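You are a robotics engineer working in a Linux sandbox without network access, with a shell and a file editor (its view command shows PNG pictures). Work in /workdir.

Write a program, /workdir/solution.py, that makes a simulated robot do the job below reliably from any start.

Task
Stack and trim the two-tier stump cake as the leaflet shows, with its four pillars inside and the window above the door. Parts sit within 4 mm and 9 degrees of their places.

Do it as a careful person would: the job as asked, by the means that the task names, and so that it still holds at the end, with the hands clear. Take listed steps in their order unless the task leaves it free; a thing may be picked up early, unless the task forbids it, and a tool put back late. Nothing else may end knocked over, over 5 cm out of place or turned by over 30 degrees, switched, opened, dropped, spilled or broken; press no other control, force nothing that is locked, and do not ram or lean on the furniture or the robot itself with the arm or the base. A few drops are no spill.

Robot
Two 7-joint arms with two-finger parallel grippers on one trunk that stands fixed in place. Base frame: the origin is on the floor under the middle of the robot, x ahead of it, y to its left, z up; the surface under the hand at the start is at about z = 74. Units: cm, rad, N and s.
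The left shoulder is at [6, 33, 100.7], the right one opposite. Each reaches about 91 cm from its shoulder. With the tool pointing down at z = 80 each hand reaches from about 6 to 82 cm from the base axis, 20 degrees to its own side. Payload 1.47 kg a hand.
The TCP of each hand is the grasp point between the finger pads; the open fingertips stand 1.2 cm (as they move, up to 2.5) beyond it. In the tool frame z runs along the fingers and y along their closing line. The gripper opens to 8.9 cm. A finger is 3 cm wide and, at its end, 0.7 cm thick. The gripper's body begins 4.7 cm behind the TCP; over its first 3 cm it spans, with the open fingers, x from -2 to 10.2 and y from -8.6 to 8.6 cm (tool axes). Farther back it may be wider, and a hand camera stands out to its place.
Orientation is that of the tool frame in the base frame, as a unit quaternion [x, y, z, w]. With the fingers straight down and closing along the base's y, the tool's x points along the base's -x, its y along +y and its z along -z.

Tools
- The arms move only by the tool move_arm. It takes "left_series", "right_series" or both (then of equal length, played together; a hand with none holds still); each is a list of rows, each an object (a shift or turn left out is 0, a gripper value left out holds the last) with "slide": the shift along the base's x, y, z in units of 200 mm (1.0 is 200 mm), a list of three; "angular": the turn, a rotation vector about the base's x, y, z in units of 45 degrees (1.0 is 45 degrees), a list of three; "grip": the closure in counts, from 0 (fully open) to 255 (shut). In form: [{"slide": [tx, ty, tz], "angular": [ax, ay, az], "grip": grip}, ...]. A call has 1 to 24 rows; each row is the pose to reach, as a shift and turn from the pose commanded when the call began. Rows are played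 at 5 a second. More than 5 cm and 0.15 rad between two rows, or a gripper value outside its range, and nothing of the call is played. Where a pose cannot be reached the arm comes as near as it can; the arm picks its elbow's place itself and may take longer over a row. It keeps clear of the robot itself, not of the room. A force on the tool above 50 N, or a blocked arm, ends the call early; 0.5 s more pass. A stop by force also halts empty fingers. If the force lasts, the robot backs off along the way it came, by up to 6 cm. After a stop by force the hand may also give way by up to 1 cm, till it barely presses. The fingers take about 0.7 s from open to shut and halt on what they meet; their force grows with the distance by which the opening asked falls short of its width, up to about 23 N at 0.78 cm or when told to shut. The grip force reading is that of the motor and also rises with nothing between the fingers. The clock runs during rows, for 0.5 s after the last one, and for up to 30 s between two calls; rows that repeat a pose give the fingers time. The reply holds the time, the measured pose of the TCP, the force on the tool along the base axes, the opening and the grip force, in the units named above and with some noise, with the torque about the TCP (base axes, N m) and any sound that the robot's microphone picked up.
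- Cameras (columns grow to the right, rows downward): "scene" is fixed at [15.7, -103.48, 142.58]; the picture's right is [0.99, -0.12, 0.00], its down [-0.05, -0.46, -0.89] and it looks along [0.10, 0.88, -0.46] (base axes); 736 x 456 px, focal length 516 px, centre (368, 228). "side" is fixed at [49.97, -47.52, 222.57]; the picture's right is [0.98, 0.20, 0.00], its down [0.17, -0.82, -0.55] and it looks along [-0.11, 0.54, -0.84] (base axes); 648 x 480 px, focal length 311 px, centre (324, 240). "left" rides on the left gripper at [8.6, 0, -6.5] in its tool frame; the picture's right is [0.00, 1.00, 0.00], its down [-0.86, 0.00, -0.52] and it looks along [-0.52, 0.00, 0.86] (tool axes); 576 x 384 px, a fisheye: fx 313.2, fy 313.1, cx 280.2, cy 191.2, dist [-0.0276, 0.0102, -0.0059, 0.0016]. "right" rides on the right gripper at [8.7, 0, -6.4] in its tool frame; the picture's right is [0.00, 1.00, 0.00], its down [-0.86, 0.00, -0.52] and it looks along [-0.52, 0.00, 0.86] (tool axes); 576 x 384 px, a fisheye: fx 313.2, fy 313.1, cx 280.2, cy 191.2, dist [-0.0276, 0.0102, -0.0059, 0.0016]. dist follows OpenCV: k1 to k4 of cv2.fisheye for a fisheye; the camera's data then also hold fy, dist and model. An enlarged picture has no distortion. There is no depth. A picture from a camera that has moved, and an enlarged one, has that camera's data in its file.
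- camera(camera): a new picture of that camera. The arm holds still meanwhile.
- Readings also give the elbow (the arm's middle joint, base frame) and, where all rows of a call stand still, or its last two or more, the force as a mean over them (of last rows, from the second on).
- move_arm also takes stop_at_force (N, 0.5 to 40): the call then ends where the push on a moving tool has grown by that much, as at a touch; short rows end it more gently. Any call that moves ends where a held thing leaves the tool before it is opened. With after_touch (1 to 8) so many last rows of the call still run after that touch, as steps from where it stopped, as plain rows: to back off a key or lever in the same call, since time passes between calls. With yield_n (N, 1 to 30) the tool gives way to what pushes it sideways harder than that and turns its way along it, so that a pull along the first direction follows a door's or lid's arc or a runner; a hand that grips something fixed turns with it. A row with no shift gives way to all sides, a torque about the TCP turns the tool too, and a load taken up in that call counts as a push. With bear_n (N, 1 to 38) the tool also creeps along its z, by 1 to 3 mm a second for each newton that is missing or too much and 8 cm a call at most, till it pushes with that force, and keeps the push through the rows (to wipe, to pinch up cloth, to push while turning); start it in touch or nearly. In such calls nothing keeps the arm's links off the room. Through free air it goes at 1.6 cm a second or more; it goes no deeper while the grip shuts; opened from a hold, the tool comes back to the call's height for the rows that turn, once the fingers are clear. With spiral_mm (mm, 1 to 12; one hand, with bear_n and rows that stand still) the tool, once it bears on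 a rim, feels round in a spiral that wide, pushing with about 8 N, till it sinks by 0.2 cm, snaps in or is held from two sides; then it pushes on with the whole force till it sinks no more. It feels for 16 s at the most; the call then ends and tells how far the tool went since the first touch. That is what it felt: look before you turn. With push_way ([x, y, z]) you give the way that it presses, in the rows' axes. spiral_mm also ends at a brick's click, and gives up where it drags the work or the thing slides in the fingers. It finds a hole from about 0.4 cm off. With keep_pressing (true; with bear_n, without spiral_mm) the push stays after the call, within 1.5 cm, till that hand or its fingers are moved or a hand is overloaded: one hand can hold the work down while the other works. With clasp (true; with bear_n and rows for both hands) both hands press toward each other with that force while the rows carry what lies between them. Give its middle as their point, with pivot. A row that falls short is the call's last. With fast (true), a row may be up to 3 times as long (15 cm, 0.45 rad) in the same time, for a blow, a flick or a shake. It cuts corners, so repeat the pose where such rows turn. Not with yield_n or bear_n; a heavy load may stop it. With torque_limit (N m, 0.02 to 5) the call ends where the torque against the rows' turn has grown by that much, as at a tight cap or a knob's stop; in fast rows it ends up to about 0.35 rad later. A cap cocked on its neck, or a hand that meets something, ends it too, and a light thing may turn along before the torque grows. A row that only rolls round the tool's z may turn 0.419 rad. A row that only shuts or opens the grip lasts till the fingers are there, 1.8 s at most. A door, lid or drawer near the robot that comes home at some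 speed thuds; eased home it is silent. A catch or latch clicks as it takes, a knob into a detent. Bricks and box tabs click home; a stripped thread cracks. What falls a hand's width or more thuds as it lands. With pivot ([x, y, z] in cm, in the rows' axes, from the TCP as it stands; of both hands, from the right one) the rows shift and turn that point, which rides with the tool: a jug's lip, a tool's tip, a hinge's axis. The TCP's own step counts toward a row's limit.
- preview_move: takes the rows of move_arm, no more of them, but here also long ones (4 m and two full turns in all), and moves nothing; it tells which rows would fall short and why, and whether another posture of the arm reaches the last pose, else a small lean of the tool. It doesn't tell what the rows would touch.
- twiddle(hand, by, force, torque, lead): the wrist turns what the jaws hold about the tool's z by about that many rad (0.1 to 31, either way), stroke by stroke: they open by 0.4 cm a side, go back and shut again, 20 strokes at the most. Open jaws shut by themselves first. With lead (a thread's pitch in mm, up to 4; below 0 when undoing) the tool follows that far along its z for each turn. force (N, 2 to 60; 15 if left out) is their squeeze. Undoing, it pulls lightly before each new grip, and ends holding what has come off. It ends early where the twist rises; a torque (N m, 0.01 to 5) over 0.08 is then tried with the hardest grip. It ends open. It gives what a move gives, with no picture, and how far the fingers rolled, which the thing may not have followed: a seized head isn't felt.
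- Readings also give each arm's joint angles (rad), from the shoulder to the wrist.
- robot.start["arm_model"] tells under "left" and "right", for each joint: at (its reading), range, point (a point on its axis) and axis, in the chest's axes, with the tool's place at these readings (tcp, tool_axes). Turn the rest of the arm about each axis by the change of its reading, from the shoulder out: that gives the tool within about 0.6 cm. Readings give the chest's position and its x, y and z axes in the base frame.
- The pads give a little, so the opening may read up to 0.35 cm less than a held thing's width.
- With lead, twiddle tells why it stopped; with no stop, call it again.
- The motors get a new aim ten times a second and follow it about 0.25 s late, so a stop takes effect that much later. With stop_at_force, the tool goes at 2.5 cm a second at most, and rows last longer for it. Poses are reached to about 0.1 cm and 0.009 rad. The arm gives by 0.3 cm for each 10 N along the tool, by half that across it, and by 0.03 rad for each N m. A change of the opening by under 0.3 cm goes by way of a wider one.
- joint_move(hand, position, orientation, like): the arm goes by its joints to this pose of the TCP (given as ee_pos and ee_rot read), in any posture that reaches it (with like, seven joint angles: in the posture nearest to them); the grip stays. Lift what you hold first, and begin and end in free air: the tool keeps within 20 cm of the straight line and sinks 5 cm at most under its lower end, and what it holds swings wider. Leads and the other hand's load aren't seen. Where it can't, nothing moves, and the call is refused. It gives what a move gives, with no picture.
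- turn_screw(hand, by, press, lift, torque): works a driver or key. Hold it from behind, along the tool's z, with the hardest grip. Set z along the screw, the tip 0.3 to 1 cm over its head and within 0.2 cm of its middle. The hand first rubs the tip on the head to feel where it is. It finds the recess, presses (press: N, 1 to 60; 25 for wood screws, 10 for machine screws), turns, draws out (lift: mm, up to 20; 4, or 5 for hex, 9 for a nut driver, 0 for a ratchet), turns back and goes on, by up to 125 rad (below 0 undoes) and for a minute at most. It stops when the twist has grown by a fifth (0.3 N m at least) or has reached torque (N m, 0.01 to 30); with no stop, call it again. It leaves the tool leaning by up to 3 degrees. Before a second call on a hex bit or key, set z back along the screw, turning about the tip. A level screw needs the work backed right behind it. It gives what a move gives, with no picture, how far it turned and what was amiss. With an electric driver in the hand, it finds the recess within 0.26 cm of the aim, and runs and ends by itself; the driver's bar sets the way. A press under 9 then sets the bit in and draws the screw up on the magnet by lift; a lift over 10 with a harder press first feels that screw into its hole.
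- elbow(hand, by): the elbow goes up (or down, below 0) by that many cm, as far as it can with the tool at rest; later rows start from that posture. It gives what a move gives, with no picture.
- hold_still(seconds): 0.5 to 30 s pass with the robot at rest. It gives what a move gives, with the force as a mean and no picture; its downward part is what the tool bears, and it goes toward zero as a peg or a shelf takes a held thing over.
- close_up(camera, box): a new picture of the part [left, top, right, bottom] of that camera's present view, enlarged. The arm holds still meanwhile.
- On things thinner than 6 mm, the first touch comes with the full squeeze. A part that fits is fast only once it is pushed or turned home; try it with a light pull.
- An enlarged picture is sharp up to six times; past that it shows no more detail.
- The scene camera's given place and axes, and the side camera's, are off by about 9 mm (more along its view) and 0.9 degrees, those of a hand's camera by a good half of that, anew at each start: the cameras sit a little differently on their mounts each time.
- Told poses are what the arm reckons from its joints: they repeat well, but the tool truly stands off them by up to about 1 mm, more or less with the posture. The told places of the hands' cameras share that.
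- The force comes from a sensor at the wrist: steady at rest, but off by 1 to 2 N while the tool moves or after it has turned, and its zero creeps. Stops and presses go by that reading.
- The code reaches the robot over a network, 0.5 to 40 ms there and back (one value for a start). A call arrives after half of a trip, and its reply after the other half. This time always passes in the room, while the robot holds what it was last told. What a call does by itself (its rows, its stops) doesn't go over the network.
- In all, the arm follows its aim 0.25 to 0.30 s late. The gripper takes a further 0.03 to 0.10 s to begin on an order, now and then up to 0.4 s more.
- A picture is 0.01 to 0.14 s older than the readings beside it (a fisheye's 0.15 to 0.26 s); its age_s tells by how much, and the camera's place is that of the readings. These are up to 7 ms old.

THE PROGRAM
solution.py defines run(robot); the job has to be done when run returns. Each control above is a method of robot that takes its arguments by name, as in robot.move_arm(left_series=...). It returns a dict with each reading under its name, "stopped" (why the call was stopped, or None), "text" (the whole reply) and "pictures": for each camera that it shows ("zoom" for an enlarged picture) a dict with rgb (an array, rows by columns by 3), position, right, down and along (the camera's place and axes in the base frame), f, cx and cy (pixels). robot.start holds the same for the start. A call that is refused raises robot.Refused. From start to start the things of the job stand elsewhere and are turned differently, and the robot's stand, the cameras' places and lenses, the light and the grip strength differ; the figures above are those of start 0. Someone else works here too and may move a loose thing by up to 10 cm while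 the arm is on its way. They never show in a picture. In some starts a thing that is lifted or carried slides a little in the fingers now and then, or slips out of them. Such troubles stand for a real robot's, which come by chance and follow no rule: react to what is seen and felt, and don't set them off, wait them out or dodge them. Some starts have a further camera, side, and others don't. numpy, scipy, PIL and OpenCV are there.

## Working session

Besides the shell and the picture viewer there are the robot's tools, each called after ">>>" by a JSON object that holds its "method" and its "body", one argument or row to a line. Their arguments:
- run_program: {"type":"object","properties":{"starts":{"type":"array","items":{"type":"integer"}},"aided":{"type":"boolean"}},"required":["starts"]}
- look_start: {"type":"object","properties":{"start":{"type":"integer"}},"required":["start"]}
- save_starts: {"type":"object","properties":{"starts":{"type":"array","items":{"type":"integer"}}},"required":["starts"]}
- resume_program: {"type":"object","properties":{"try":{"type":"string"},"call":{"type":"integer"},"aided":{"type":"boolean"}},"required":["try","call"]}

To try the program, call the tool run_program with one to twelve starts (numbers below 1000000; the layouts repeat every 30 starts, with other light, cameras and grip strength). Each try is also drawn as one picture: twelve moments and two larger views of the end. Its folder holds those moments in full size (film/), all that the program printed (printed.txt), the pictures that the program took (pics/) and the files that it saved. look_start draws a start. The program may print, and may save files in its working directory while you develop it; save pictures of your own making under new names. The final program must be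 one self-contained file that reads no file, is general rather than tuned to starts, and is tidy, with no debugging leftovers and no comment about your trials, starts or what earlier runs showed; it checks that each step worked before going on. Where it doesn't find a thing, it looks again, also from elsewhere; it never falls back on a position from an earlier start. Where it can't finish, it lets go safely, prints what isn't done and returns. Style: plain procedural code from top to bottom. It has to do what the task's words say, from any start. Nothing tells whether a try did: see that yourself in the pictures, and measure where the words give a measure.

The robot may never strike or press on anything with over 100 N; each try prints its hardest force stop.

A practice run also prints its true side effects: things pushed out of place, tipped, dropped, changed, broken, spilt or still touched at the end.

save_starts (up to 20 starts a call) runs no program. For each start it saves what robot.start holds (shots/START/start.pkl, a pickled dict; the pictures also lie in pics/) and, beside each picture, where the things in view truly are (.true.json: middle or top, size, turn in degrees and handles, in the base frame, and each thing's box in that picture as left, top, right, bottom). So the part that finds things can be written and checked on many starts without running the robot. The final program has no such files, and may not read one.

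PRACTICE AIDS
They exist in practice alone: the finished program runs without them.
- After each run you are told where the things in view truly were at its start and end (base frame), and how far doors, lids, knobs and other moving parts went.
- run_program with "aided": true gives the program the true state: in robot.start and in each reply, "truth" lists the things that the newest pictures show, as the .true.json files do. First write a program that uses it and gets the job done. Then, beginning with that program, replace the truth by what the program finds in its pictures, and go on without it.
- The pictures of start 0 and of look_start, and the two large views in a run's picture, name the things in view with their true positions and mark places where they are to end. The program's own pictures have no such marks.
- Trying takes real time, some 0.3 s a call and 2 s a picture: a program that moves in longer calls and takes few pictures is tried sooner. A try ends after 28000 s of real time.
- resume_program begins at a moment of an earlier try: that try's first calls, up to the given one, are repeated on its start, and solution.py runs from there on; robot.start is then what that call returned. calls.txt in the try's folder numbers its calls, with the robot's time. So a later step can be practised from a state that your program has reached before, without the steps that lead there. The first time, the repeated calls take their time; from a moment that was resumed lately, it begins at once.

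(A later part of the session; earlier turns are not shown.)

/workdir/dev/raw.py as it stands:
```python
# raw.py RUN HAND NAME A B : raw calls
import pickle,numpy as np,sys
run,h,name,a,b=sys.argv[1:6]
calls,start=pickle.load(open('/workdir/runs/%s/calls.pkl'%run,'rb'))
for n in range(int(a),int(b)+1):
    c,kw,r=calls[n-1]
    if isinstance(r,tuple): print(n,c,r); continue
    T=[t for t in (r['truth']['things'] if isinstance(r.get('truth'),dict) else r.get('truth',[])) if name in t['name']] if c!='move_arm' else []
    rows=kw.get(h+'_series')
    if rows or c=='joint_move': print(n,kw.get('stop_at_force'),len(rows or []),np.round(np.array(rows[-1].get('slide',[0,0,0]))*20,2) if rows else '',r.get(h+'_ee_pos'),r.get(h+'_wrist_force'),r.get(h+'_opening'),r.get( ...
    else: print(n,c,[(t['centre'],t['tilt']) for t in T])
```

```bash
cd /workdir; python dev/raw.py 049_start225 right fairy 224 238; cat > dev/gf.py <<'E'
import glob,re,sys,numpy as np,collections
R=collections.defaultdict(list)
for f in sorted(glob.glob('/workdir/runs/0[345]*/log.txt')):
    kind=None
    for l in open(f):
        m=re.search(r'fit_part === (\w+)',l)
        if m: kind=m[1]
        m=re.search(r'grasp -> True open ([\d.]+) gf ([\d.]+)',l)
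        if m and int(f.split('/')[-2][:3])>=int(sys.argv[1]): R[kind,round(float(m[1])*2)/2].append((float(m[2]),float(m[1])))
for k,v in sorted(R.items()): v=np.array(v); print(k,len(v),np.percentile(v[:,0],[0,25,50,75,100]).round(1),v[:,1].min(),v[:,1].max())
E
python dev/gf.py 30
```

```text
224 None 2 [0 0 0] [33.47, 35.32, 85.28] [0.3, 0.1, 0.3] 4.99 0.2 
225 close_up [([36.5, 37.7, 77.4], 0)]
226 None 2 [ 0.6   0.34 -2.47] [34.1, 35.64, 82.76] [0.2, -0.2, 0.3] 4.99 0.1 
227 4 10 [ 0.68  0.59 -3.53] [34.77, 36.21, 79.21] [-0.1, -0.2, 0.0] 4.99 0.1 
228 3 8 [ 0.17  0.15 -0.76] [34.87, 36.38, 78.42] [-0.4, 0.4, -0.4] 4.99 0.1 
229 None 2 [0 0 0] [34.87, 36.4, 78.57] [0.2, -0.4, 2.4] 3.13 16.0 
230 10 6 [0. 0. 3.] [34.97, 36.41, 81.55] [-0.1, 0.0, -0.2] 3.13 16.1 
231 None 2 [0. 0. 3.] [34.92, 36.39, 84.41] [-0.2, 0.2, -1.0] 3.13 15.5 
232 None 16 [  9.43 -31.23  20.19] [44.26, 5.14, 104.64] [-0.9, 0.0, 0.1] 3.13 15.3 
233 None 6 [ 0.07 -0.01 -6.05] [44.41, 5.15, 98.62] [-0.1, 0.3, -0.5] 3.13 15.1 
234 close_up [([46.2, 5.1, 96.7], 9)]
235 None 3 [0. 0. 6.] [44.45, 5.15, 104.58] [-0.1, 0.3, 0.0] 3.13 14.9 
236 None 8 [-13.53  -0.94 -12.91] [30.84, 4.21, 91.72] [-0.3, -0.2, 0.1] 3.13 15.6 
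237 None 9 [  0.06   0.04 -12.06] [30.97, 4.28, 79.65] [-0.1, -0.3, -0.3] 3.13 15.3 
238 close_up [([33.1, 4.5, 78.0], 1)]
('candle', 1.0) 76 [11.9 16.  17.1 20.9 23. ] 0.87 0.93
('door', 1.0) 11 [13.7 16.4 16.8 17.6 19.4] 0.92 0.97
('door', 1.5) 2 [16.3 19.  21.7 24.4 27.1] 1.44 1.48
('door', 3.0) 17 [15.3 15.9 16.2 17.  21.4] 3.12 3.24
('door', 3.5) 43 [12.3 15.8 16.4 17.  24.3] 3.27 3.4
('fungus', 1.5) 7 [11.9 13.  14.  17.  18.1] 1.41 1.53
('fungus', 4.0) 13 [11.6 13.2 13.7 14.9 16.6] 4.19 4.25
('fungus', 4.5) 148 [10.2 12.4 13.6 15.3 17.9] 4.4 4.54
('pillar', 1.5) 71 [11.5 16.2 18.8 26.3 28.3] 1.7 1.73
('pillar', 2.0) 90 [12.1 17.6 18.8 20.8 28.2] 1.76 1.82
('tier', 8.0) 3 [17.5 17.8 18.  18.  18.1] 8.23 8.25
('tier', 8.5) 38 [10.9 13.8 15.  15.3 16.9] 8.27 8.4
('toadstool', 1.5) 4 [13.1 14.1 14.6 15.3 16.7] 1.56 1.57
('toadstool', 3.0) 75 [ 9.5 11.7 13.1 15.3 18.9] 2.83 3.05
```

>>> {"method": "resume_program", "body": {
  "try": "048_start225",
  "call": 233,
  "aided": true
}}

```text
start 225: the program ran to its end; ended at 369 s after 1 calls; force stops 0; side effects: none; picture: runs/052_start225/film.png
truly, at the start (base frame, cm): large stump tier middle [46.4, 5.5, 79.1], turned -85.0 degrees; cake pillar middle [55.1, 45.1, 79.1], turned -98.0 degrees; cake pillar middle [54.5, 39.9, 79.1], turned -98.0 degrees; cake pillar middle [53.8, 34.8, 79.1], turned -98.0 degrees; cake pillar middle [53.1, 29.6, 79.1], turned -98.0 degrees; small stump tier middle [56.0, -18.9, 80.6], turned -83.0 degrees; beeswax candle middle [49.0, 41.1, 78.2], turned -98.0 degrees; beeswax candle middle [48.4, 37.1, 78.2], turned -98.0 degrees; beeswax candle middle [47.9, 33.1, 78.2], turned -98.0 degrees; marzipan toadstool middle [27.5, 27.1, 75.0],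 turned -149.0 degrees; marzipan toadstool middle [67.7, 39.1, 75.0], turned -18.0 degrees; marzipan shelf fungus middle [43.3, -19.5, 75.3], turned -164.0 degrees; marzipan shelf fungus middle [30.1, -17.9, 75.0], turned 111.0 degrees; marzipan shelf fungus middle [37.8, -33.8, 75.5], turned 145.0 degrees; marzipan fairy door middle [36.5, 37.7, 77.4], turned -51.0 degrees; pillar block middle [51.3, 37.7, 75.4], turned -98.0 degrees
truly, at the end (base frame, cm): large stump tier middle [46.4, 5.5, 79.1], turned -85.0 degrees; small stump tier middle [48.4, 5.7, 87.0], turned -85.0 degrees; beeswax candle middle [48.9, 41.1, 78.2], turned -98.0 degrees; beeswax candle middle [48.4, 37.1, 78.2], turned -98.0 degrees; beeswax candle middle [47.9, 33.1, 78.2], turned -98.0 degrees; marzipan toadstool middle [27.5, 27.1, 75.0], turned -149.0 degrees; marzipan toadstool middle [67.7, 39.1, 75.0], turned -18.0 degrees; marzipan shelf fungus middle [43.3, -19.5, 75.3], turned -164.0 degrees; marzipan shelf fungus middle [30.1, -17.9, 75.0], turned 111.0 degrees; marzipan shelf fungus middle [37.8, -33.8, 75.5], turned 145.0 degrees; marzipan fairy door middle [36.5, 37.7, 77.4], turned -51.0 degrees; marble door board middle [37.6, 33.7, 74.4], turned -87.0 degrees; pillar block middle [51.3, 37.7, 75.4], turned -98.0 degrees
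{'stopped': None, 'time_s': 369.0, 'left_ee_pos': [33.04, 49.98, 111.99], 'left_wrist_force': [-0.7, 0.1, -0.8], 'left_ft_torque': [0.0, -0.09, 0.0], 'left_opening': 3.04, 'left_grip_force': 0.1, 'right_ee_pos': [35.01, 36.41, 78.44], 'right_wrist_force': [-0.3, 0.1, -0.3], 'right_ft_torque': [-0.01, -0.05, 0.0], 'right_opening': 4.99, 'right_grip_force': 0.1}
[('marzipan fairy door', [36.5, 37.7, 77.4], 0, -51.0)]
```

```bash
cd /workdir; python - <<'E'
import glob,cv2,numpy as np
f=[sorted(glob.glob('runs/%s_start225/pics/*left.png'%r))[-1] for r in ('051','052')]+[sorted(glob.glob('runs/%s_start225/pics/*.png'%r)) for r in ('051',)][0]
print(f)
E
```

```text
['runs/051_start225/pics/273_left.png', 'runs/052_start225/pics/272_left.png', 'runs/051_start225/pics/273_left.png']
```

```bash
cd /workdir && cp solution.py dev/stub_prev.py && cp dev/old/final_1720.py solution.py && wc -l solution.py && cat dev/stub_prev.py && grep -n "SQUEEZE\|def grips_of\|def grasp" solution.py
```

```text
1834 solution.py
def run(robot):
    print({k:v for k,v in robot.start.items() if k.split('_')[-1] in ('force','opening','pos','torque','s') or k=='stopped'})
    r=robot.camera(camera='left'); T=r['truth']; T=T['things'] if isinstance(T,dict) else T
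    print([(t['name'],t['centre'],t['tilt'],t['yaw']) for t in T if 'fairy' in t['name']])
1213:SQUEEZE = {"pillar": 0.75, "tier": 0.81, "door": 0.9, "fungus": 0.8, "toadstool": 0.72, "candle": 0.65}
1219:def grips_of(kind):
1225:        squeeze = SQUEEZE[kind] if kind in RACK_PLACES else min(SQUEEZE[kind], 0.08 + 0.23 * width)
1481:def grasp(thing, hand, grip):
```

```bash
cd /workdir && sed -n 1195,1330p solution.py
```

```text
# ---------------------------------------------------------------- choosing grips

# For each part: the way it goes in (its own axes), how deep, and the sideways offsets tried if it won't.
ROUND_TRIES = ([(0, 0), (0.2, 0), (-0.2, 0), (0, 0.2), (0, -0.2)] + list(itertools.product((0.18, -0.18), (0.16, -0.16)))
               + [(0.4, 0), (-0.4, 0)])
SLOT_TRIES = ([(up, 0) for up in (0, 0.1, -0.1, 0.2, -0.2)] + list(itertools.product((0, 0.13, -0.13), (0.22, -0.22)))
              + [(up, 0) for up in (0.3, -0.3, 0.42)])
WAYS = {
    "pillar": ((0, 0, -1), 9.0, ROUND_TRIES),
    "tier": ((0, 0, -1), 1.0, ROUND_TRIES),
    "door": ((0, 1, 0), 2.8, SLOT_TRIES),
    "fungus": ((0, 1, 0), 2.8, SLOT_TRIES),
    "toadstool": ((0, 0, -1), 2.13, ROUND_TRIES),
    "candle": ((0, 0, -1), 2.0, ROUND_TRIES),
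}
TABBED = ("door", "fungus")
HOVER = 7.0
# The fingers are told to shut only so much beyond a part's width, and less on its thin bits: cake crushes, wafer snaps.
SQUEEZE = {"pillar": 0.75, "tier": 0.81, "door": 0.9, "fungus": 0.8, "toadstool": 0.72, "candle": 0.65}
SOFT = 0.96  # Cake and marzipan then give to about this share of their width.
# Leans of the fingers on a flat part, each with the place of their lowest corner ahead of the part's middle.
LEANS = ((0, 0), (20, -0.7), (-20, 0.7), (35, -0.2), (-35, 0.2), (-50, -0.1))


def grips_of(kind):
    """The ways to hold a part, as tool poses in its frame. Grips of a family differ only by a spin."""
    grips = []

    def add(tips, width, cost, spins=(0,), slack=1.2, lead=0.0, carry_only=False):
        family, pressed = len(grips), width if kind in RACK_PLACES else SOFT * width
        squeeze = SQUEEZE[kind] if kind in RACK_PLACES else min(SQUEEZE[kind], 0.08 + 0.23 * width)
        grips.extend(dict(tool=turn(z=spin) @ tips @ shift(z=-fingertip(pressed)), width=width, pressed=pressed,
                          opening=min(FULL_OPEN, width + slack), shut=width - squeeze, cost=cost, lead=lead, family=family,
                          carry_only=carry_only) for spin in spins)

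    around = range(0, 360, 15)
    if kind in ("pillar", "candle"):
        radius, top = (0.9, 9.15) if kind == "pillar" else (0.45, 6.6)
        for pitch in (0, 12, -12):
            add(shift(z=top - 1.6) @ aim(0, pitch), 2 * radius, abs(pitch) / 8, around)
        for pitch in (45, 60):
            bite = (radius - 0.12) / (math.sin(math.radians(pitch)) + math.cos(math.radians(pitch)))
            add(shift(z=top - 1.2) @ aim(0, pitch) @ shift(1.55 - bite, 0, bite), 2 * radius, 5 + pitch / 30, around, 1.0)
        for share, pitch in itertools.product((0.5, 0.15, 0.85), (90, -90)):
            add(shift(z=share * top) @ aim(0, pitch) @ shift(z=radius - 0.12), 2 * radius, 1 + 3 * abs(share - 0.5),
                (0, 180), 0.8, carry_only=True)
    elif kind == "tier":
        flats = (60, 90, 120, 210, 240, 270, 300, 330)  # Across two of its twelve sides, and off the window.
        for heading, pitch in itertools.product(flats, (0, 9, -9, 17, -17)):
            add(shift(z=3.8) @ aim(heading, pitch) @ shift(0.7, 0, 1), 8.69, abs(pitch) / 6,
                lead=3.2 + max(pitch / 55, -pitch / 20))
    elif kind == "toadstool":
        for pitch, slack in itertools.product((38, 50, 28, 62, 73), (1.2, 0.7)):
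            add(shift(z=2.67) @ aim(0, pitch) @ shift(0.4, 0, 0.75), 3.2, abs(pitch - 42) / 15 + 1.2 - slack, around, slack)
        for pitch, side in itertools.product((55, 73, 90, 105, 120, 135), (1, -1)):
            if pitch <= 90:
                add(shift(z=0.4) @ aim(0, side * pitch) @ shift(z=0.3), 1.7, 1.5, around, 0.8, carry_only=True)
            add(shift(z=2.67) @ aim(0, side * pitch) @ shift(-0.7 * side * (pitch > 100), 0, 0.6), 3.2, 1, around,
                carry_only=True)
    elif kind == "fungus":
        sides = (shift(z=-0.42), turn(y=180) @ shift(z=-0.55))
        for lift, slack in itertools.product((0, 0.2, 0.4), (1.2, 0.7)):
            extra = 4 * lift + 1.2 - slack
            for pitch, y, cost in ((4, -1.7, 0), (0, -1.7, 0.2), (11, -1.55, 0.8), (-8, -1.9, 0.8)):
                z = -0.42 + lift + 1.55 * math.sin(math.radians(abs(pitch)))
                add(shift(0, y, z) @ aim(90, pitch), 4.76, cost + extra, slack=slack)
            for side, heading, (pitch, ahead) in itertools.product(sides, (90, 270, 60, 120, 240, 300), LEANS):
                tips = turn(z=heading) @ shift(ahead) @ aim(0, pitch) @ shift(-1.55 * np.sign(pitch))
                add(side @ shift(0, -1.27, lift) @ tips, 4.76 if heading % 90 == 0 else 4.5, 0.5 + extra + abs(pitch) / 20,
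                    slack=slack, carry_only=True)
        for side, heading in itertools.product(sides, (90, 270)):
            add(side @ shift(0, 1.8, 0.07) @ aim(heading), 1.58, 3, slack=1.0, carry_only=True)
        for on_edge, heading in itertools.product(RESTING["fungus"][1:], (90, 270)):
            add(shift(0, -1.27, 0.16) @ inv(on_edge) @ aim(heading), 1.43, 1.5, carry_only=True)
        for pitch in (55, 62):
            add(shift(0, -0.9, 0.72) @ turn(y=180) @ aim(270, -pitch) @ shift(1.55), 4.76, 1, carry_only=True)
    else:
        for pitch, slack in itertools.product((15, 10, 22, 30), (1.4, 0.8)):
            corner = shift(0, -0.08, -1.8 + 2.7 * math.tan(math.radians(pitch)))
            add(corner @ aim(90, pitch) @ shift(1.55), 3.58, abs(pitch - 15) / 10 + 1.4 - slack, slack=slack)
        for heading, pitch in itertools.product((90, 270), range(-100, 101, 20)):
            add(shift(0, -0.46, 0.2) @ aim(heading, pitch) @ shift(z=0.9), 3.58, 1, slack=1.4, carry_only=True)
        for heading, pitch in itertools.product((0, 180), (0, 45, -45, 60, -60, 90, -90)):
            add(shift(0, -0.46, 0.69) @ aim(heading, pitch) @ shift(z=-0.3 - abs(pitch) / 150), 1.0, 1.5, carry_only=True)
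    for side, pitch in itertools.product((1, -1), (45, 60, 90, 110)) if kind in TABBED else ():
        add(shift(0, 1.25, -0.35) @ aim(90 * side, -pitch * side), 1.58, 3, slack=1.0, carry_only=True)
    return grips


def stop_short(thing, part_pose, tool):
    """How far short of its place a part must be let go, so that the fingers stay off the cake."""
    if thing["kind"] != "pillar":
        return 0.0
    points = apply(tool, hand_skin(1.8))
    points = points[norm(points[:, :2] - things_of("cake")[0]["pose"][:2, 3], axis=1) < 10.5]
    return max(0.0, part_pose[2, 3] + 9.35 - points[:, 2].min(initial=np.inf))


def split_at(bodies, height):
    """The solids that reach no higher than about a height, and the others."""
    low = [apply(pose, piece["corners"])[:, 2].max() < height + 0.3 for pose, piece in bodies]
    return list(itertools.compress(bodies, low)), list(itertools.compress(bodies, np.logical_not(low)))


def grip_costs(thing, pose, grips, hands, placing):
    """For each hand, how awkward each grip is with the part at a pose; infinite if it can't be made."""
    way, depth, _ = WAYS[thing["kind"]]
    way = pose[:3, :3] @ way
    unsure = [other for other in state["things"] if other["kind"] == "board" or other["rough"]]
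    below, firm = split_at(obstacles(thing, *unsure), state["table"] if placing else corners_of(thing["shape"], pose)[:, 2].min())
    soft = [body for other in unsure if other is not thing and other["pose"] is not None
            for body in placed(other["shape"], other["pose"])]
    costs, ends = np.full(len(grips), np.inf), []
    for k, grip in enumerate(grips):
        tool = pose @ grip["tool"]
        if placing:
            tool = shift(*-way * stop_short(thing, pose, tool)) @ tool
        stations = [tool @ shift(grip["lead"], 0, -back) for back in (0, HOVER / 2, HOVER)]
        stations += [shift(*-way * (depth + 1.5)) @ pose @ grip["tool"] if placing else shift(z=6) @ tool]
        ends += [tool, stations[2], stations[3]]
        lean = 180 - tilt_of(tool)
        if lean > 75 or (placing and grip["carry_only"]):
            continue
        opened = hand_skin(grip["opening"])
        points = np.vstack([apply(tool, hand_skin(grip["pressed"])), apply(tool, opened)])
        floor_gap = clearance(points, below, enough=0.03)
        if floor_gap < -0.12:
            continue
        points = np.vstack([points] + [apply(station, opened) for station in stations])
        gap = clearance(points, firm, enough=1.2)
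        if gap > 0.1:
            soft_gap = clearance(points, soft, enough=0.5)
            costs[k] = (2 * (1.2 - gap) + 4 * (0.5 - max(soft_gap, 0)) + 6 * (soft_gap < 0) + 15 * (0.03 - floor_gap) + lean / 45
                        + (0 if placing else grip["cost"] + 2 * thing["misses"].count(grip["family"])))
    result, good = {hand: costs + thing["misses"].count(hand) for hand in hands}, np.flatnonzero(costs < np.inf)
    for hand in hands if len(good) else ():
```

```bash
cd /workdir && sed -n 1440,1560p solution.py; grep -n "def set_grip" -A25 solution.py
```

```text
def locate(thing):
    """Makes sure of a part's pose, looking for it anew if need be. False if it can't be found."""
    kind = thing["kind"]
    for again in range(4):
        if again:
            take_stock()
        if thing["base"] and thing["base"]["pose"][2, 3] > 0:
            return True
        while not thing["base"] and thing["pose"] is not None:
            if inspect(thing) if kind in AREAS else measure_anew(thing):
                thing["rough"], thing["lost"] = False, None
                return True
            thing["pose"] = state["places"][kind].pop(0) if state["places"].get(kind) else None
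    return False


def holds(hand, grip):
    return state["readings"][hand + "_grip_force"] > 4 and abs(opening_of(hand) - grip["pressed"]) < 0.6


def let_go(hand, thing, grip):
    """Opens the fingers a little and draws the hand back."""
    tool = tool_of(hand)
    if thing["held"]:
        thing["pose"], thing["held"] = tool @ thing["held"][1], None
    set_opening(hand, grip["opening"])
    if grip["lead"]:
        slide(hand, tool @ shift(grip["lead"]), step=0.7)
    slide(hand, tool @ shift(grip["lead"], 0, -HOVER), step=1.5, settle=2)


def straddle(hand, grip):
    """Slides the fingers sideways over a part that barely fits between them, once a light pinch has centred it."""
    start = tool_of(hand)
    slide(hand, start @ shift(-0.8), step=0.2, settle=1)
    set_opening(hand, grip["width"] - 0.75)
    set_opening(hand, grip["opening"])
    slide(hand, tool_of(hand) @ shift(0.6 - grip["lead"]), step=0.15, guard=5)
    return (inv(start) @ tool_of(hand))[0, 3] < 0.7 - grip["lead"]


def grasp(thing, hand, grip):
    """Measures a part once more from just above and grips it."""
    state["busy"] = hand
    if not travel(hand, thing["pose"] @ grip["tool"] @ shift(grip["lead"], 0, -HOVER)):
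        return False
    set_opening(hand, grip["opening"])
    pic = zoom(hand, corners_of(thing["shape"], thing["pose"], 1.0))
    sigma = (0.4, 0.4, 0.02, 1.5, 1.5, 0.1) if thing["base"] else (0.3, 0.3, 0.03, 0.5, 0.5, 2)
    starts = [(x, y, 0, 0, 0, 0) for x, y in ((0.8, 0), (-0.8, 0), (0, 0.8), (0, -0.8))]
    pose, support = best_fit([pic], thing["shape"], thing["pose"], sigma, neighbours(thing),
                             upright_axes(thing, thing["pose"]), starts)
    if support < 0.55:
        return False
    thing["pose"], before = pose, pose @ grip["tool"] @ shift(grip["lead"])
    free = slide(hand, before @ shift(z=-4.5), step=1.5) and slide(hand, before @ shift(z=-0.8), step=0.4, guard=4)
    if free and not slide(hand, before, step=0.1, guard=3):
        free = (inv(before) @ tool_of(hand))[2, 3] > -0.3
        slide(hand, tool_of(hand) @ shift(z=-0.1))
    if free and grip["lead"]:
        free = straddle(hand, grip)
        pose = pose @ shift(*(inv(pose) @ tool_of(hand) - grip["tool"])[:2, 3]) if free else pose
    if free:
        set_opening(hand, grip["shut"])
        lacking = (16 if thing["kind"] == "tier" else 12) - state["readings"][hand + "_grip_force"]
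        if lacking > 2:
            set_opening(hand, grip["shut"] - min(0.32, lacking / 30))
    if not free or not holds(hand, grip):
        let_go(hand, thing, grip)
        return False
    thing["held"], thing["from"], thing["base"] = (hand, inv(tool_of(hand)) @ pose), (pose, thing["base"]), None
    return True


def lift(thing):
    """Lifts a part that has been gripped; one whose tab is in the cake is drawn out first."""
    (hand, _), cake = thing["held"], things_of("cake")[0]
    tip = apply(thing["pose"], [(0, 2.7, 0)])
    if thing["kind"] in TABBED and clearance(tip, placed(cake["shape"][:1], cake["pose"])) < 0.1:
        if not slide(hand, shift(*-3.5 * thing["pose"][:3, 1]) @ tool_of(hand), step=0.4, guard=6):
            return False
    return slide(hand, shift(z=3) @ tool_of(hand), step=0.5, guard=10) and slide(hand, shift(z=3) @ tool_of(hand), step=1.5)


def measure_held(thing, grip):
    """Measures how a part sits in the fingers, where it may have slid. False if it isn't seen there."""
    hand, held = thing["held"]
    share = 1 if thing["kind"] in RACK_PLACES else np.clip(opening_of(hand) / grip["width"], 0.85, 1)
    shape = [moved(piece, inv(held) @ np.diag([1, share, 1, 1]) @ held) for piece in thing["shape"]]
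    tool, others = tool_of(hand), neighbours(thing)
    pic, axes = zoom(hand, corners_of(shape, tool @ held, 0.8)), tool @ shift(z=fingertip(grip["pressed"]) - 0.8)
    pose, support = fit([pic], shape, tool @ held, (0.04, 0.1, 0.04, 0.4, 0.4, 1), others, 0.3, axes)
    slid = norm((inv(axes) @ pose @ inv(tool @ held) @ axes)[[0, 2], 3]) > 0.15
    if slid or support < 0.8:
        starts = [(x, 0, z, 0, pitch, 0)
                  for x, z, pitch in ((0, 0.6, 0), (0, 1.2, 0), (0.6, 0, 0), (-0.6, 0, 0), (0, 0, 10), (0, 0, -10))]
        loose = best_fit([pic], shape, tool @ held, (0.2, 0.1, 0.4, 1, 5, 3), others, axes, starts)
        if loose[1] > support + (0 if slid else 0.08):
            pose, support = loose
    if support > 0.5:
        thing["held"] = hand, inv(tool) @ pose
    return support > 0.5


def measure_base(base, grip, hand, like):
    """Looks at the holes of the tier that a held part goes onto, and corrects the cake's pose."""
    cake = things_of("cake")[0]
    known = cake["pose"]
    for again in range(3):
        if again:
            pose = find_cake([snap(hand)] if again == 1 else survey(), 0.5)
            move_thing(cake, known if pose is None else pose)
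        pic = view([hand], hole_places(base), skip=[base], like=like)
        if not holds(hand, grip):
            break
        if pic:
            pose, support = best_fit([pic], base["shape"], base["pose"], (0.5, 0.5, 0.03, 0.05, 0.05, 1 + again),
                                     neighbours(base), base["pose"], [(0, 0, 0, 0, 0, yaw) for yaw in (4, -4, 8, -8) if again])
            if support > 0.55:
                move_thing(cake, pose @ inv(base["pose"]) @ cake["pose"])
                return True
```

```bash
cd /workdir && grep -n "def set_opening" -A22 solution.py; grep -n "def fingertip" -A8 solution.py; grep -n "def door_shape\|\"door\"" solution.py | head -30; grep -n "def door" -A14 solution.py; ls runs 2>/dev/null | tail -3; ls
```

```text
583:def set_opening(hand, opening):
584-    call("move_arm", **{hand + "_series": [{"grip": round(255 * (1 - np.clip(opening / FULL_OPEN, 0, 1)))}] * 2})
585-
586-
587-def load_of(hand):
588-    return [thing for thing in state["things"] if thing["held"] and thing["held"][0] == hand]
589-
590-
591-def arrived(hand, goal):
592-    error = inv(goal) @ tool_of(hand)
593-    return norm(error[:3, 3]) < 0.4 and norm(turn_of(error)) < 2
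594-
595-
596-def ways_out(hand, pose, joints, points, bodies):
597-    """The (length, pose, joints) of free places above a pose, some nearer the middle of the arm's reach."""
598-    outward, margin = pose[:2, 3] - state["arm"][hand]["points"][0, :2], min(1.5, clearance(apply(pose, points), bodies) - 0.3)
599-    inward = outward / norm(outward) * np.clip(45 - norm(outward), -14, 9)
600-    moves = [(0, 0, 6), (0, 0, 12), (*inward / 2, 8), (0, 0, 19), (*inward, 19)]
601-    ends = [shift(*move) @ pose for move in moves]
602-    return [(0, pose, joints)] + [(norm(move), end, angles) for move, end, angles, cost
603-                                  in zip(moves, ends, *postures(hand, ends, joints))
604-                                  if cost < np.inf and all_clear(between(pose, end), points, bodies, margin)]
605-
210:def fingertip(opening):
211-    """How far the fingertips stand beyond the TCP: they swing on links."""
212-    return math.sqrt(5.5 ** 2 - (3.5465 - (FULL_OPEN - opening) / 2) ** 2) - 3.004
213-
214-
215-def finger_poses(opening):
216-    return [turn(z=side) @ shift(0, opening / 2, fingertip(opening)) for side in (0, 180)]
217-
218-
183:    "door": [solid("teal", arch(((0, 0.06), (-0.06, 0), (-0.94, 0), (-1, 0.06)))),
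757:    "door": [turn(x=angle) for angle in (0, -43, 112)] + [turn(y=angle) for angle in (-90, 90)],
764:AREAS = {"door": 14.0, "fungus": 5.5, "upturned": 4.0, "toadstool": 5.5}
877:    bodies = obstacles(*things_of("board", "door", "fungus", "toadstool"))
912:            distance -= (2.5 if kind == "door" else 1.2) / max(0.3, -ray[2])
1000:    if kind in ("door", "fungus", "tier") or not 15 < tilt_of(pose) < 172:
1178:    for kind in ("door", "fungus", "toadstool", "pillar", "candle"):
1205:    "door": ((0, 1, 0), 2.8, SLOT_TRIES),
1210:TABBED = ("door", "fungus")
1213:SQUEEZE = {"pillar": 0.75, "tier": 0.81, "door": 0.9, "fungus": 0.8, "toadstool": 0.72, "candle": 0.65}
1814:    for kind in ("tier", "ring", "door") + ("fungus",) * 3 + ("toadstool",) * 2:
1826:    steps += [("tier", cake, TIER_SEAT), ("door", cake, DOOR_SLOT)]
050_start225
051_start225
052_start225
__pycache__
dev
pics
runs
shots
solution.py
start0
```

```bash
cd /workdir && sed -n 150,208p solution.py; sed -n 225,240p runs/048_start225/calls.txt | cut -c1-260
cat > dev/x_close.py <<'E'
def run(robot):
    def show(r, tag):
        print(tag, r['right_ee_pos'], r['right_opening'], r['right_grip_force'], r['right_wrist_force'], r['right_ft_torque'], r.get('sound'), [l for l in r['text'].splitlines() if 'ound' in l or 'crack' in l])
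    show(robot.start, 'start')
    for o in (4.0, 3.65, 3.3, 2.98, 2.68):
        r = robot.move_arm(right_series=[{'grip': round(255 * (1 - o / 8.88))}] * 2)
        show(r, o)
E
cp dev/x_close.py solution.py
```

```text
    first = np.unique(np.floor(found / spacing), axis=0, return_index=True)[1]
    return found[np.union1d(first, np.arange(len(piece["corners"])))]


# ---------------------------------------------------------------- shapes of the things

CAKE_HEIGHT = 10.2
PILLAR_HOLES = [(-2.103, 4.208), (2.103, 4.208), (-2.103, 0.0), (2.103, 0.0)]
TOADSTOOL_HOLES = [(-5.205, -5.413), (5.011, -5.611)]
CAKE_HOLES = [(x, y, 0) for x, y in PILLAR_HOLES + TOADSTOOL_HOLES]
CANDLE_HOLES = [(0.0, -1.4), (-2.4, 0.4), (2.4, 0.4)]
DOOR_SLOT = shift(0, -9.3, -6.2)
FUNGUS_SLOTS = [turn(z=angle) @ shift(0, -radius, height)
                for angle, radius, height in ((68.0, 9.35, -6.06), (45.5, 9.3, -3.33), (-45.5, 9.22, -3.87))]
TIER_SEAT = shift(0, 2.104, 0.15)
TIER_HEIGHT = 6.3
RACK_PLACES = {"pillar": [(x, 2.8) for x in (-7.8, -2.6, 2.6, 7.8)], "candle": [(x, -2.8) for x in (-3.0, 1.0, 5.0)]}
RACK_FLOOR, RACK_TOP = 0.5, 2.8

TAB = [solid("plain", box((-0.78, 0.78), (0, 2.32), zs), box((-0.48, 0.48), (2.78,), zs), sharp=sharp)
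       for zs, sharp in (((0.21, 0.23), True), ((-0.21, 0.21), False), ((-0.23, -0.21), True))]
SHAPES = {
    "cake": [solid("plain", lathe([(9.35, -9), (9.35, 0)], sides=40), sharp=False),
             solid("plain", lathe([(13, -CAKE_HEIGHT), (13, -9)], sides=48), sharp=False)]
    + [hole(x, y, 0, 1.09) for x, y in PILLAR_HOLES] + [hole(x, y, 0, 0.46) for x, y in TOADSTOOL_HOLES],
    "tier": [solid("white", lathe([(6, 0.28), (6, 0.3)], sides=64)),
             solid("plain", lathe([(6, 0), (6, 0.28)], sides=32), sharp=False),
             solid("plain", lathe([(4.47, 0.3), (4.47, TIER_HEIGHT)], sides=32), sharp=False)]
    + [hole(x, y, TIER_HEIGHT, 0.625) for x, y in CANDLE_HOLES],
    "pillar": [solid("white", lathe([(0.8, 0), (0.9, 0.1), (0.9, 9.05), (0.8, 9.15)])),
               hole(0, 0, 9.15, 0.68), hole(0, 0, -0.005, 0.68)],
    "candle": [solid("yellow", lathe([(0.33, 0), (0.45, 0.3), (0.45, 7.0), (0.25, 7.5)], sides=16)),
               solid("plain", lathe([(0.07, 7.5), (0.07, 8.25)], sides=6))],
    "door": [solid("teal", arch(((0, 0.06), (-0.06, 0), (-0.94, 0), (-1, 0.06)))),
             solid("plain", box((-1.95, 1.95), (-2.72, -1.06), (-2.7, -2.07)))] + TAB,
    "fungus": [solid("orange", shelf(1.9, 1.43, -1.01, ((0.61, 0), (0.74, 0)))),
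               solid("rust", shelf(1.06, 0.8, -0.56, ((0.74, 0), (0.88, 0)))),
               solid("plain", shelf(2.38, 1.79, -1.27, ((-0.55, 0.05), (-0.5, 0), (0.48, 0), (0.61, 0.13))))] + TAB,
    "toadstool": [solid("red", lathe([(1.38, 2.19), (1.61, 2.44), (1.58, 2.89), (1.39, 3.39), (0.89, 3.79), (0.1, 3.93)])),
                  solid("white", lathe([(0.81, 0), (0.86, 0.5), (0.62, 2.19)], sides=16)),
                  solid("plain", lathe([(0.06, -2.13), (0.28, -1.71), (0.28, 0)], sides=12))],
    "rack": [solid("plain", box((-11.5, 11.5), (-5, 5), (0, RACK_TOP)))],
    "ring": [solid("plain", lathe([(4.3, 0), (4.3, 4)]), sharp=False)],
    "room": [solid("table", box((-60, 20), (-150, 150), (-5, 0))),
             solid("wall", box((19.5, 25), (-150, 150), (0, 100))),
             solid("wall", box((0, 20), (-21.5, 21.5), (0,)), box((18.3, 20), (-21.5, 21.5), (27,)))],
}
SHAPES["upturned"] = [solid("wafer", TAB[2]["corners"] - (0, 0, 0.01))] + SHAPES["fungus"][:-1]

FULL_OPEN = 8.88
FINGER = [solid("hand", box((-1.55, 1.55), (0, 0.85), (0,)), box((-1.55, 1.55), (0, 1.55), (-1.6, -4.1))),
          solid("hand", box((-1.45, 1.45), (0, 1.9), (-4.1,)), box((-1.45, 1.45), (0, 4.4), (-8.3, -9.5)))]
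PALM = [solid("hand", box((-2.3, 2.3), (-5, 5), (-4.7,)), box((-3.8, 3.8), (-5.2, 5.2), (-9, -16))),
        solid("hand", box((7.2, 11), (-1.6, 1.6), (-10, -6.3)), box((3, 8), (-1.6, 1.6), (-13,))),
        solid("hand", box((-5.8, -3), (-1.7, 1.7), (-12.2, -7.8)))]
FINGER_SKIN = np.vstack([skin(FINGER[0], 0.6), skin(FINGER[1], 1.3)])
PALM_SKIN = np.vstack([skin(piece, 1.6) for piece in PALM])
LENS = np.array([[0, -0.8562, -0.5167, 8.65], [1, 0, 0, 0], [0, -0.5167, 0.8562, -6.45], [0, 0, 0, 1]])

225 358.5 s joint_move
226 359.7 s joint_move
227 360.8 s joint_move
228 361.9 s move_arm
229 363.3 s move_arm
230 363.3 s close_up
231 364.3 s move_arm
232 366.9 s move_arm
233 369.0 s move_arm
234 370.6 s move_arm
235 372.4 s move_arm
236 373.3 s move_arm
237 377.5 s move_arm
238 379.2 s move_arm
239 379.2 s close_up
240 380.6 s move_arm
```

>>> {"method": "resume_program", "body": {
  "try": "048_start225",
  "call": 233,
  "aided": true
}}

```text
start 225: the program ran to its end; ended at 375 s after 5 calls; force stops 0; side effects: stump door broken; stump door is still touched; picture: runs/053_start225/film.png
truly, at the start (base frame, cm): large stump tier middle [46.4, 5.5, 79.1], turned -85.0 degrees; cake pillar middle [55.1, 45.1, 79.1], turned -98.0 degrees; cake pillar middle [54.5, 39.9, 79.1], turned -98.0 degrees; cake pillar middle [53.8, 34.8, 79.1], turned -98.0 degrees; cake pillar middle [53.1, 29.6, 79.1], turned -98.0 degrees; small stump tier middle [56.0, -18.9, 80.6], turned -83.0 degrees; beeswax candle middle [49.0, 41.1, 78.2], turned -98.0 degrees; beeswax candle middle [48.4, 37.1, 78.2], turned -98.0 degrees; beeswax candle middle [47.9, 33.1, 78.2], turned -98.0 degrees; marzipan toadstool middle [27.5, 27.1, 75.0], turned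 -149.0 degrees; marzipan toadstool middle [67.7, 39.1, 75.0], turned -18.0 degrees; marzipan shelf fungus middle [43.3, -19.5, 75.3], turned -164.0 degrees; marzipan shelf fungus middle [30.1, -17.9, 75.0], turned 111.0 degrees; marzipan shelf fungus middle [37.8, -33.8, 75.5], turned 145.0 degrees; marzipan fairy door middle [36.5, 37.7, 77.4], turned -51.0 degrees; pillar block middle [51.3, 37.7, 75.4], turned -98.0 degrees
truly, at the end (base frame, cm): large stump tier middle [46.4, 5.5, 79.1], turned -85.0 degrees; small stump tier middle [48.4, 5.7, 87.0], turned -85.0 degrees; beeswax candle middle [48.9, 41.1, 78.2], turned -98.0 degrees; beeswax candle middle [48.4, 37.1, 78.2], turned -98.0 degrees; beeswax candle middle [47.9, 33.1, 78.2], turned -98.0 degrees; marzipan toadstool middle [27.5, 27.1, 75.0], turned -149.0 degrees; marzipan toadstool middle [67.7, 39.1, 75.0], turned -18.0 degrees; marzipan shelf fungus middle [43.3, -19.5, 75.3], turned -164.0 degrees; marzipan shelf fungus middle [30.1, -17.9, 75.0], turned 111.0 degrees; marzipan shelf fungus middle [37.8, -33.8, 75.5], turned 145.0 degrees; marzipan fairy door middle [36.5, 37.7, 77.4], turned -51.0 degrees; marble door board middle [37.6, 33.7, 74.4], turned -87.0 degrees; pillar block middle [51.3, 37.7, 75.4], turned -98.0 degrees
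start [35.01, 36.41, 78.44] 4.99 0.1 [-0.3, 0.1, -0.3] [-0.01, -0.05, 0.0] None []
4.0 [35.01, 36.41, 78.44] 4.0 0.0 [-0.3, -0.1, -0.3] [0.02, -0.05, 0.0] None []
3.65 [35.01, 36.41, 78.44] 3.68 0.1 [0.0, 0.1, -0.5] [0.0, -0.02, 0.0] None []
3.3 [35.01, 36.41, 78.45] 3.47 4.1 [-0.4, -0.3, 0.0] [0.04, -0.06, 0.0] None []
2.98 [35.0, 36.41, 78.47] 3.36 13.9 [-0.2, -0.3, -0.3] [0.05, -0.06, 0.01] None []
2.68 [35.0, 36.41, 78.48] 3.13 14.9 [-0.5, -0.1, 0.1] [0.03, -0.09, 0.0] None []
```

```bash
cd /workdir && cat > solution.py <<'E'
def run(robot):
    def show(r, tag):
        print(tag, r['right_ee_pos'], r['right_opening'], r['right_grip_force'], r['right_wrist_force'], r['right_ft_torque'])
    for o in (2.98,):
        r = robot.move_arm(right_series=[{'grip': round(255 * (1 - o / 8.88))}] * 2)
        show(r, o)
    for k in range(3):
        r = robot.hold_still(seconds=2)
        show(r, 'hold')
    print(r['text'][:900])
E
```

```text
(no output)
```

>>> {"method": "resume_program", "body": {
  "try": "048_start225",
  "call": 233
}}

```text
start 225: the program ran to its end; ended at 378 s after 4 calls; force stops 0; side effects: stump door is still touched; picture: runs/054_start225/film.png
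truly, at the start (base frame, cm): large stump tier middle [46.4, 5.5, 79.1], turned -85.0 degrees; cake pillar middle [55.1, 45.1, 79.1], turned -98.0 degrees; cake pillar middle [54.5, 39.9, 79.1], turned -98.0 degrees; cake pillar middle [53.8, 34.8, 79.1], turned -98.0 degrees; cake pillar middle [53.1, 29.6, 79.1], turned -98.0 degrees; small stump tier middle [56.0, -18.9, 80.6], turned -83.0 degrees; beeswax candle middle [49.0, 41.1, 78.2], turned -98.0 degrees; beeswax candle middle [48.4, 37.1, 78.2], turned -98.0 degrees; beeswax candle middle [47.9, 33.1, 78.2], turned -98.0 degrees; marzipan toadstool middle [27.5, 27.1, 75.0], turned -149.0 degrees; marzipan toadstool middle [67.7, 39.1, 75.0], turned -18.0 degrees; marzipan shelf fungus middle [43.3, -19.5, 75.3], turned -164.0 degrees; marzipan shelf fungus middle [30.1, -17.9, 75.0], turned 111.0 degrees; marzipan shelf fungus middle [37.8, -33.8, 75.5], turned 145.0 degrees; marzipan fairy door middle [36.5, 37.7, 77.4], turned -51.0 degrees; pillar block middle [51.3, 37.7, 75.4], turned -98.0 degrees
truly, at the end (base frame, cm): large stump tier middle [46.4, 5.5, 79.1], turned -85.0 degrees; small stump tier middle [48.4, 5.7, 87.0], turned -85.0 degrees; beeswax candle middle [48.9, 41.1, 78.2], turned -98.0 degrees; beeswax candle middle [48.4, 37.1, 78.2], turned -98.0 degrees; beeswax candle middle [47.9, 33.1, 78.2], turned -98.0 degrees; marzipan toadstool middle [27.5, 27.1, 75.0], turned -149.0 degrees; marzipan toadstool middle [67.7, 39.1, 75.0], turned -18.0 degrees; marzipan shelf fungus middle [43.3, -19.5, 75.3], turned -164.0 degrees; marzipan shelf fungus middle [30.1, -17.9, 75.0], turned 111.0 degrees; marzipan shelf fungus middle [37.8, -33.8, 75.5], turned 145.0 degrees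; marzipan fairy door middle [36.5, 37.7, 77.4], turned -51.0 degrees; marble door board middle [37.6, 33.7, 74.4], turned -87.0 degrees; pillar block middle [51.3, 37.7, 75.4], turned -98.0 degrees
2.98 [35.01, 36.42, 78.47] 3.31 13.3 [0.0, -0.2, -0.2] [0.04, -0.01, 0.0]
hold [35.01, 36.42, 78.47] 3.31 12.9 [-0.2, -0.2, -0.3] [0.04, -0.04, 0.0]
hold [35.01, 36.42, 78.47] 3.31 12.8 [-0.4, -0.2, -0.3] [0.04, -0.07, -0.01]
hold [35.01, 36.42, 78.47] 3.31 12.8 [-0.3, -0.2, 0.0] [0.04, -0.05, 0.0]
time_s: 378.2
left_ee_pos: [33.03, 49.98, 111.99]
left_ee_rot: [0.343, 0.939, 0.002, -0.004]
left_wrist_force: [-0.6, -0.1, -0.5]
left_mean force: [-0.57, 0.09, -0.69]
left_ft_torque: [0.02, -0.07, 0.0]
left_opening: 3.04
left_grip_force: 0.1
left_joint angles: [-0.567, -0.515, 0.009, 2.082, -0.003, 1.576, 1.883]
left_elbow: [-2.3, 27.7, 128.8]
right_ee_pos: [35.01, 36.42, 78.47]
right_ee_rot: [-0.329, 0.936, 0.039, 0.117]
right_wrist_force: [-0.3, -0.2, 0.0]
right_mean force: [-0.25, -0.22, -0.22]
right_ft_torque: [0.04, -0.05, 0.0]
right_opening: 3.31
right_grip_force: 12.8
right_joint angles: [1.19, 1.101, 0.031, 0.934, -0.197, 0.902, -2.51]
right_elbow: [16.38, -6.49, 109.31]
chest position: [0.01, 0.01, 100.7]
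chest axes: [[1.0, 0.0, 0.0], [0.0, 1.0, 0.0], [0.0, 0.0, 1.0]]
```

```bash
cd /workdir && cat dev/gf.py; python3 dev/gf.py 30 2>&1 | tail -40; sed -i 's/for o in (2.98,)/for o in (2.83,)/; s/range(3)/range(1)/; /text/d' solution.py; cat solution.py
```

```text
import glob,re,sys,numpy as np,collections
R=collections.defaultdict(list)
for f in sorted(glob.glob('/workdir/runs/0[345]*/log.txt')):
    kind=None
    for l in open(f):
        m=re.search(r'fit_part === (\w+)',l)
        if m: kind=m[1]
        m=re.search(r'grasp -> True open ([\d.]+) gf ([\d.]+)',l)
        if m and int(f.split('/')[-2][:3])>=int(sys.argv[1]): R[kind,round(float(m[1])*2)/2].append((float(m[2]),float(m[1])))
for k,v in sorted(R.items()): v=np.array(v); print(k,len(v),np.percentile(v[:,0],[0,25,50,75,100]).round(1),v[:,1].min(),v[:,1].max())
('candle', 1.0) 76 [11.9 16.  17.1 20.9 23. ] 0.87 0.93
('door', 1.0) 11 [13.7 16.4 16.8 17.6 19.4] 0.92 0.97
('door', 1.5) 2 [16.3 19.  21.7 24.4 27.1] 1.44 1.48
('door', 3.0) 17 [15.3 15.9 16.2 17.  21.4] 3.12 3.24
('door', 3.5) 43 [12.3 15.8 16.4 17.  24.3] 3.27 3.4
('fungus', 1.5) 7 [11.9 13.  14.  17.  18.1] 1.41 1.53
('fungus', 4.0) 13 [11.6 13.2 13.7 14.9 16.6] 4.19 4.25
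('fungus', 4.5) 148 [10.2 12.4 13.6 15.3 17.9] 4.4 4.54
('pillar', 1.5) 71 [11.5 16.2 18.8 26.3 28.3] 1.7 1.73
('pillar', 2.0) 90 [12.1 17.6 18.8 20.8 28.2] 1.76 1.82
('tier', 8.0) 3 [17.5 17.8 18.  18.  18.1] 8.23 8.25
('tier', 8.5) 38 [10.9 13.8 15.  15.3 16.9] 8.27 8.4
('toadstool', 1.5) 4 [13.1 14.1 14.6 15.3 16.7] 1.56 1.57
('toadstool', 3.0) 75 [ 9.5 11.7 13.1 15.3 18.9] 2.83 3.05
def run(robot):
    def show(r, tag):
        print(tag, r['right_ee_pos'], r['right_opening'], r['right_grip_force'], r['right_wrist_force'], r['right_ft_torque'])
    for o in (2.83,):
        r = robot.move_arm(right_series=[{'grip': round(255 * (1 - o / 8.88))}] * 2)
        show(r, o)
    for k in range(1):
        r = robot.hold_still(seconds=2)
        show(r, 'hold')
```

>>> {"method": "resume_program", "body": {
  "try": "048_start225",
  "call": 233
}}

```text
start 225: the program ran to its end; ended at 373 s after 2 calls; force stops 0; side effects: stump door is still touched; picture: runs/055_start225/film.png
truly, at the start (base frame, cm): large stump tier middle [46.4, 5.5, 79.1], turned -85.0 degrees; cake pillar middle [55.1, 45.1, 79.1], turned -98.0 degrees; cake pillar middle [54.5, 39.9, 79.1], turned -98.0 degrees; cake pillar middle [53.8, 34.8, 79.1], turned -98.0 degrees; cake pillar middle [53.1, 29.6, 79.1], turned -98.0 degrees; small stump tier middle [56.0, -18.9, 80.6], turned -83.0 degrees; beeswax candle middle [49.0, 41.1, 78.2], turned -98.0 degrees; beeswax candle middle [48.4, 37.1, 78.2], turned -98.0 degrees; beeswax candle middle [47.9, 33.1, 78.2], turned -98.0 degrees; marzipan toadstool middle [27.5, 27.1, 75.0], turned -149.0 degrees; marzipan toadstool middle [67.7, 39.1, 75.0], turned -18.0 degrees; marzipan shelf fungus middle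 [43.3, -19.5, 75.3], turned -164.0 degrees; marzipan shelf fungus middle [30.1, -17.9, 75.0], turned 111.0 degrees; marzipan shelf fungus middle [37.8, -33.8, 75.5], turned 145.0 degrees; marzipan fairy door middle [36.5, 37.7, 77.4], turned -51.0 degrees; pillar block middle [51.3, 37.7, 75.4], turned -98.0 degrees
truly, at the end (base frame, cm): large stump tier middle [46.4, 5.5, 79.1], turned -85.0 degrees; small stump tier middle [48.4, 5.7, 87.0], turned -85.0 degrees; beeswax candle middle [48.9, 41.1, 78.2], turned -98.0 degrees; beeswax candle middle [48.4, 37.1, 78.2], turned -98.0 degrees; beeswax candle middle [47.9, 33.1, 78.2], turned -98.0 degrees; marzipan toadstool middle [27.5, 27.1, 75.0], turned -149.0 degrees; marzipan toadstool middle [67.7, 39.1, 75.0], turned -18.0 degrees; marzipan shelf fungus middle [43.3, -19.5, 75.3], turned -164.0 degrees; marzipan shelf fungus middle [30.1, -17.9, 75.0], turned 111.0 degrees; marzipan shelf fungus middle [37.8, -33.8, 75.5], turned 145.0 degrees; marzipan fairy door middle [36.5, 37.7, 77.4], turned -51.0 degrees; marble door board middle [37.6, 33.7, 74.4], turned -87.0 degrees; pillar block middle [51.3, 37.7, 75.4], turned -98.0 degrees
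2.83 [35.01, 36.42, 78.47] 3.24 15.7 [-0.3, -0.1, -0.5] [0.03, -0.06, 0.0]
hold [35.01, 36.42, 78.47] 3.24 15.3 [-0.3, -0.2, -0.4] [0.03, -0.06, 0.0]
```

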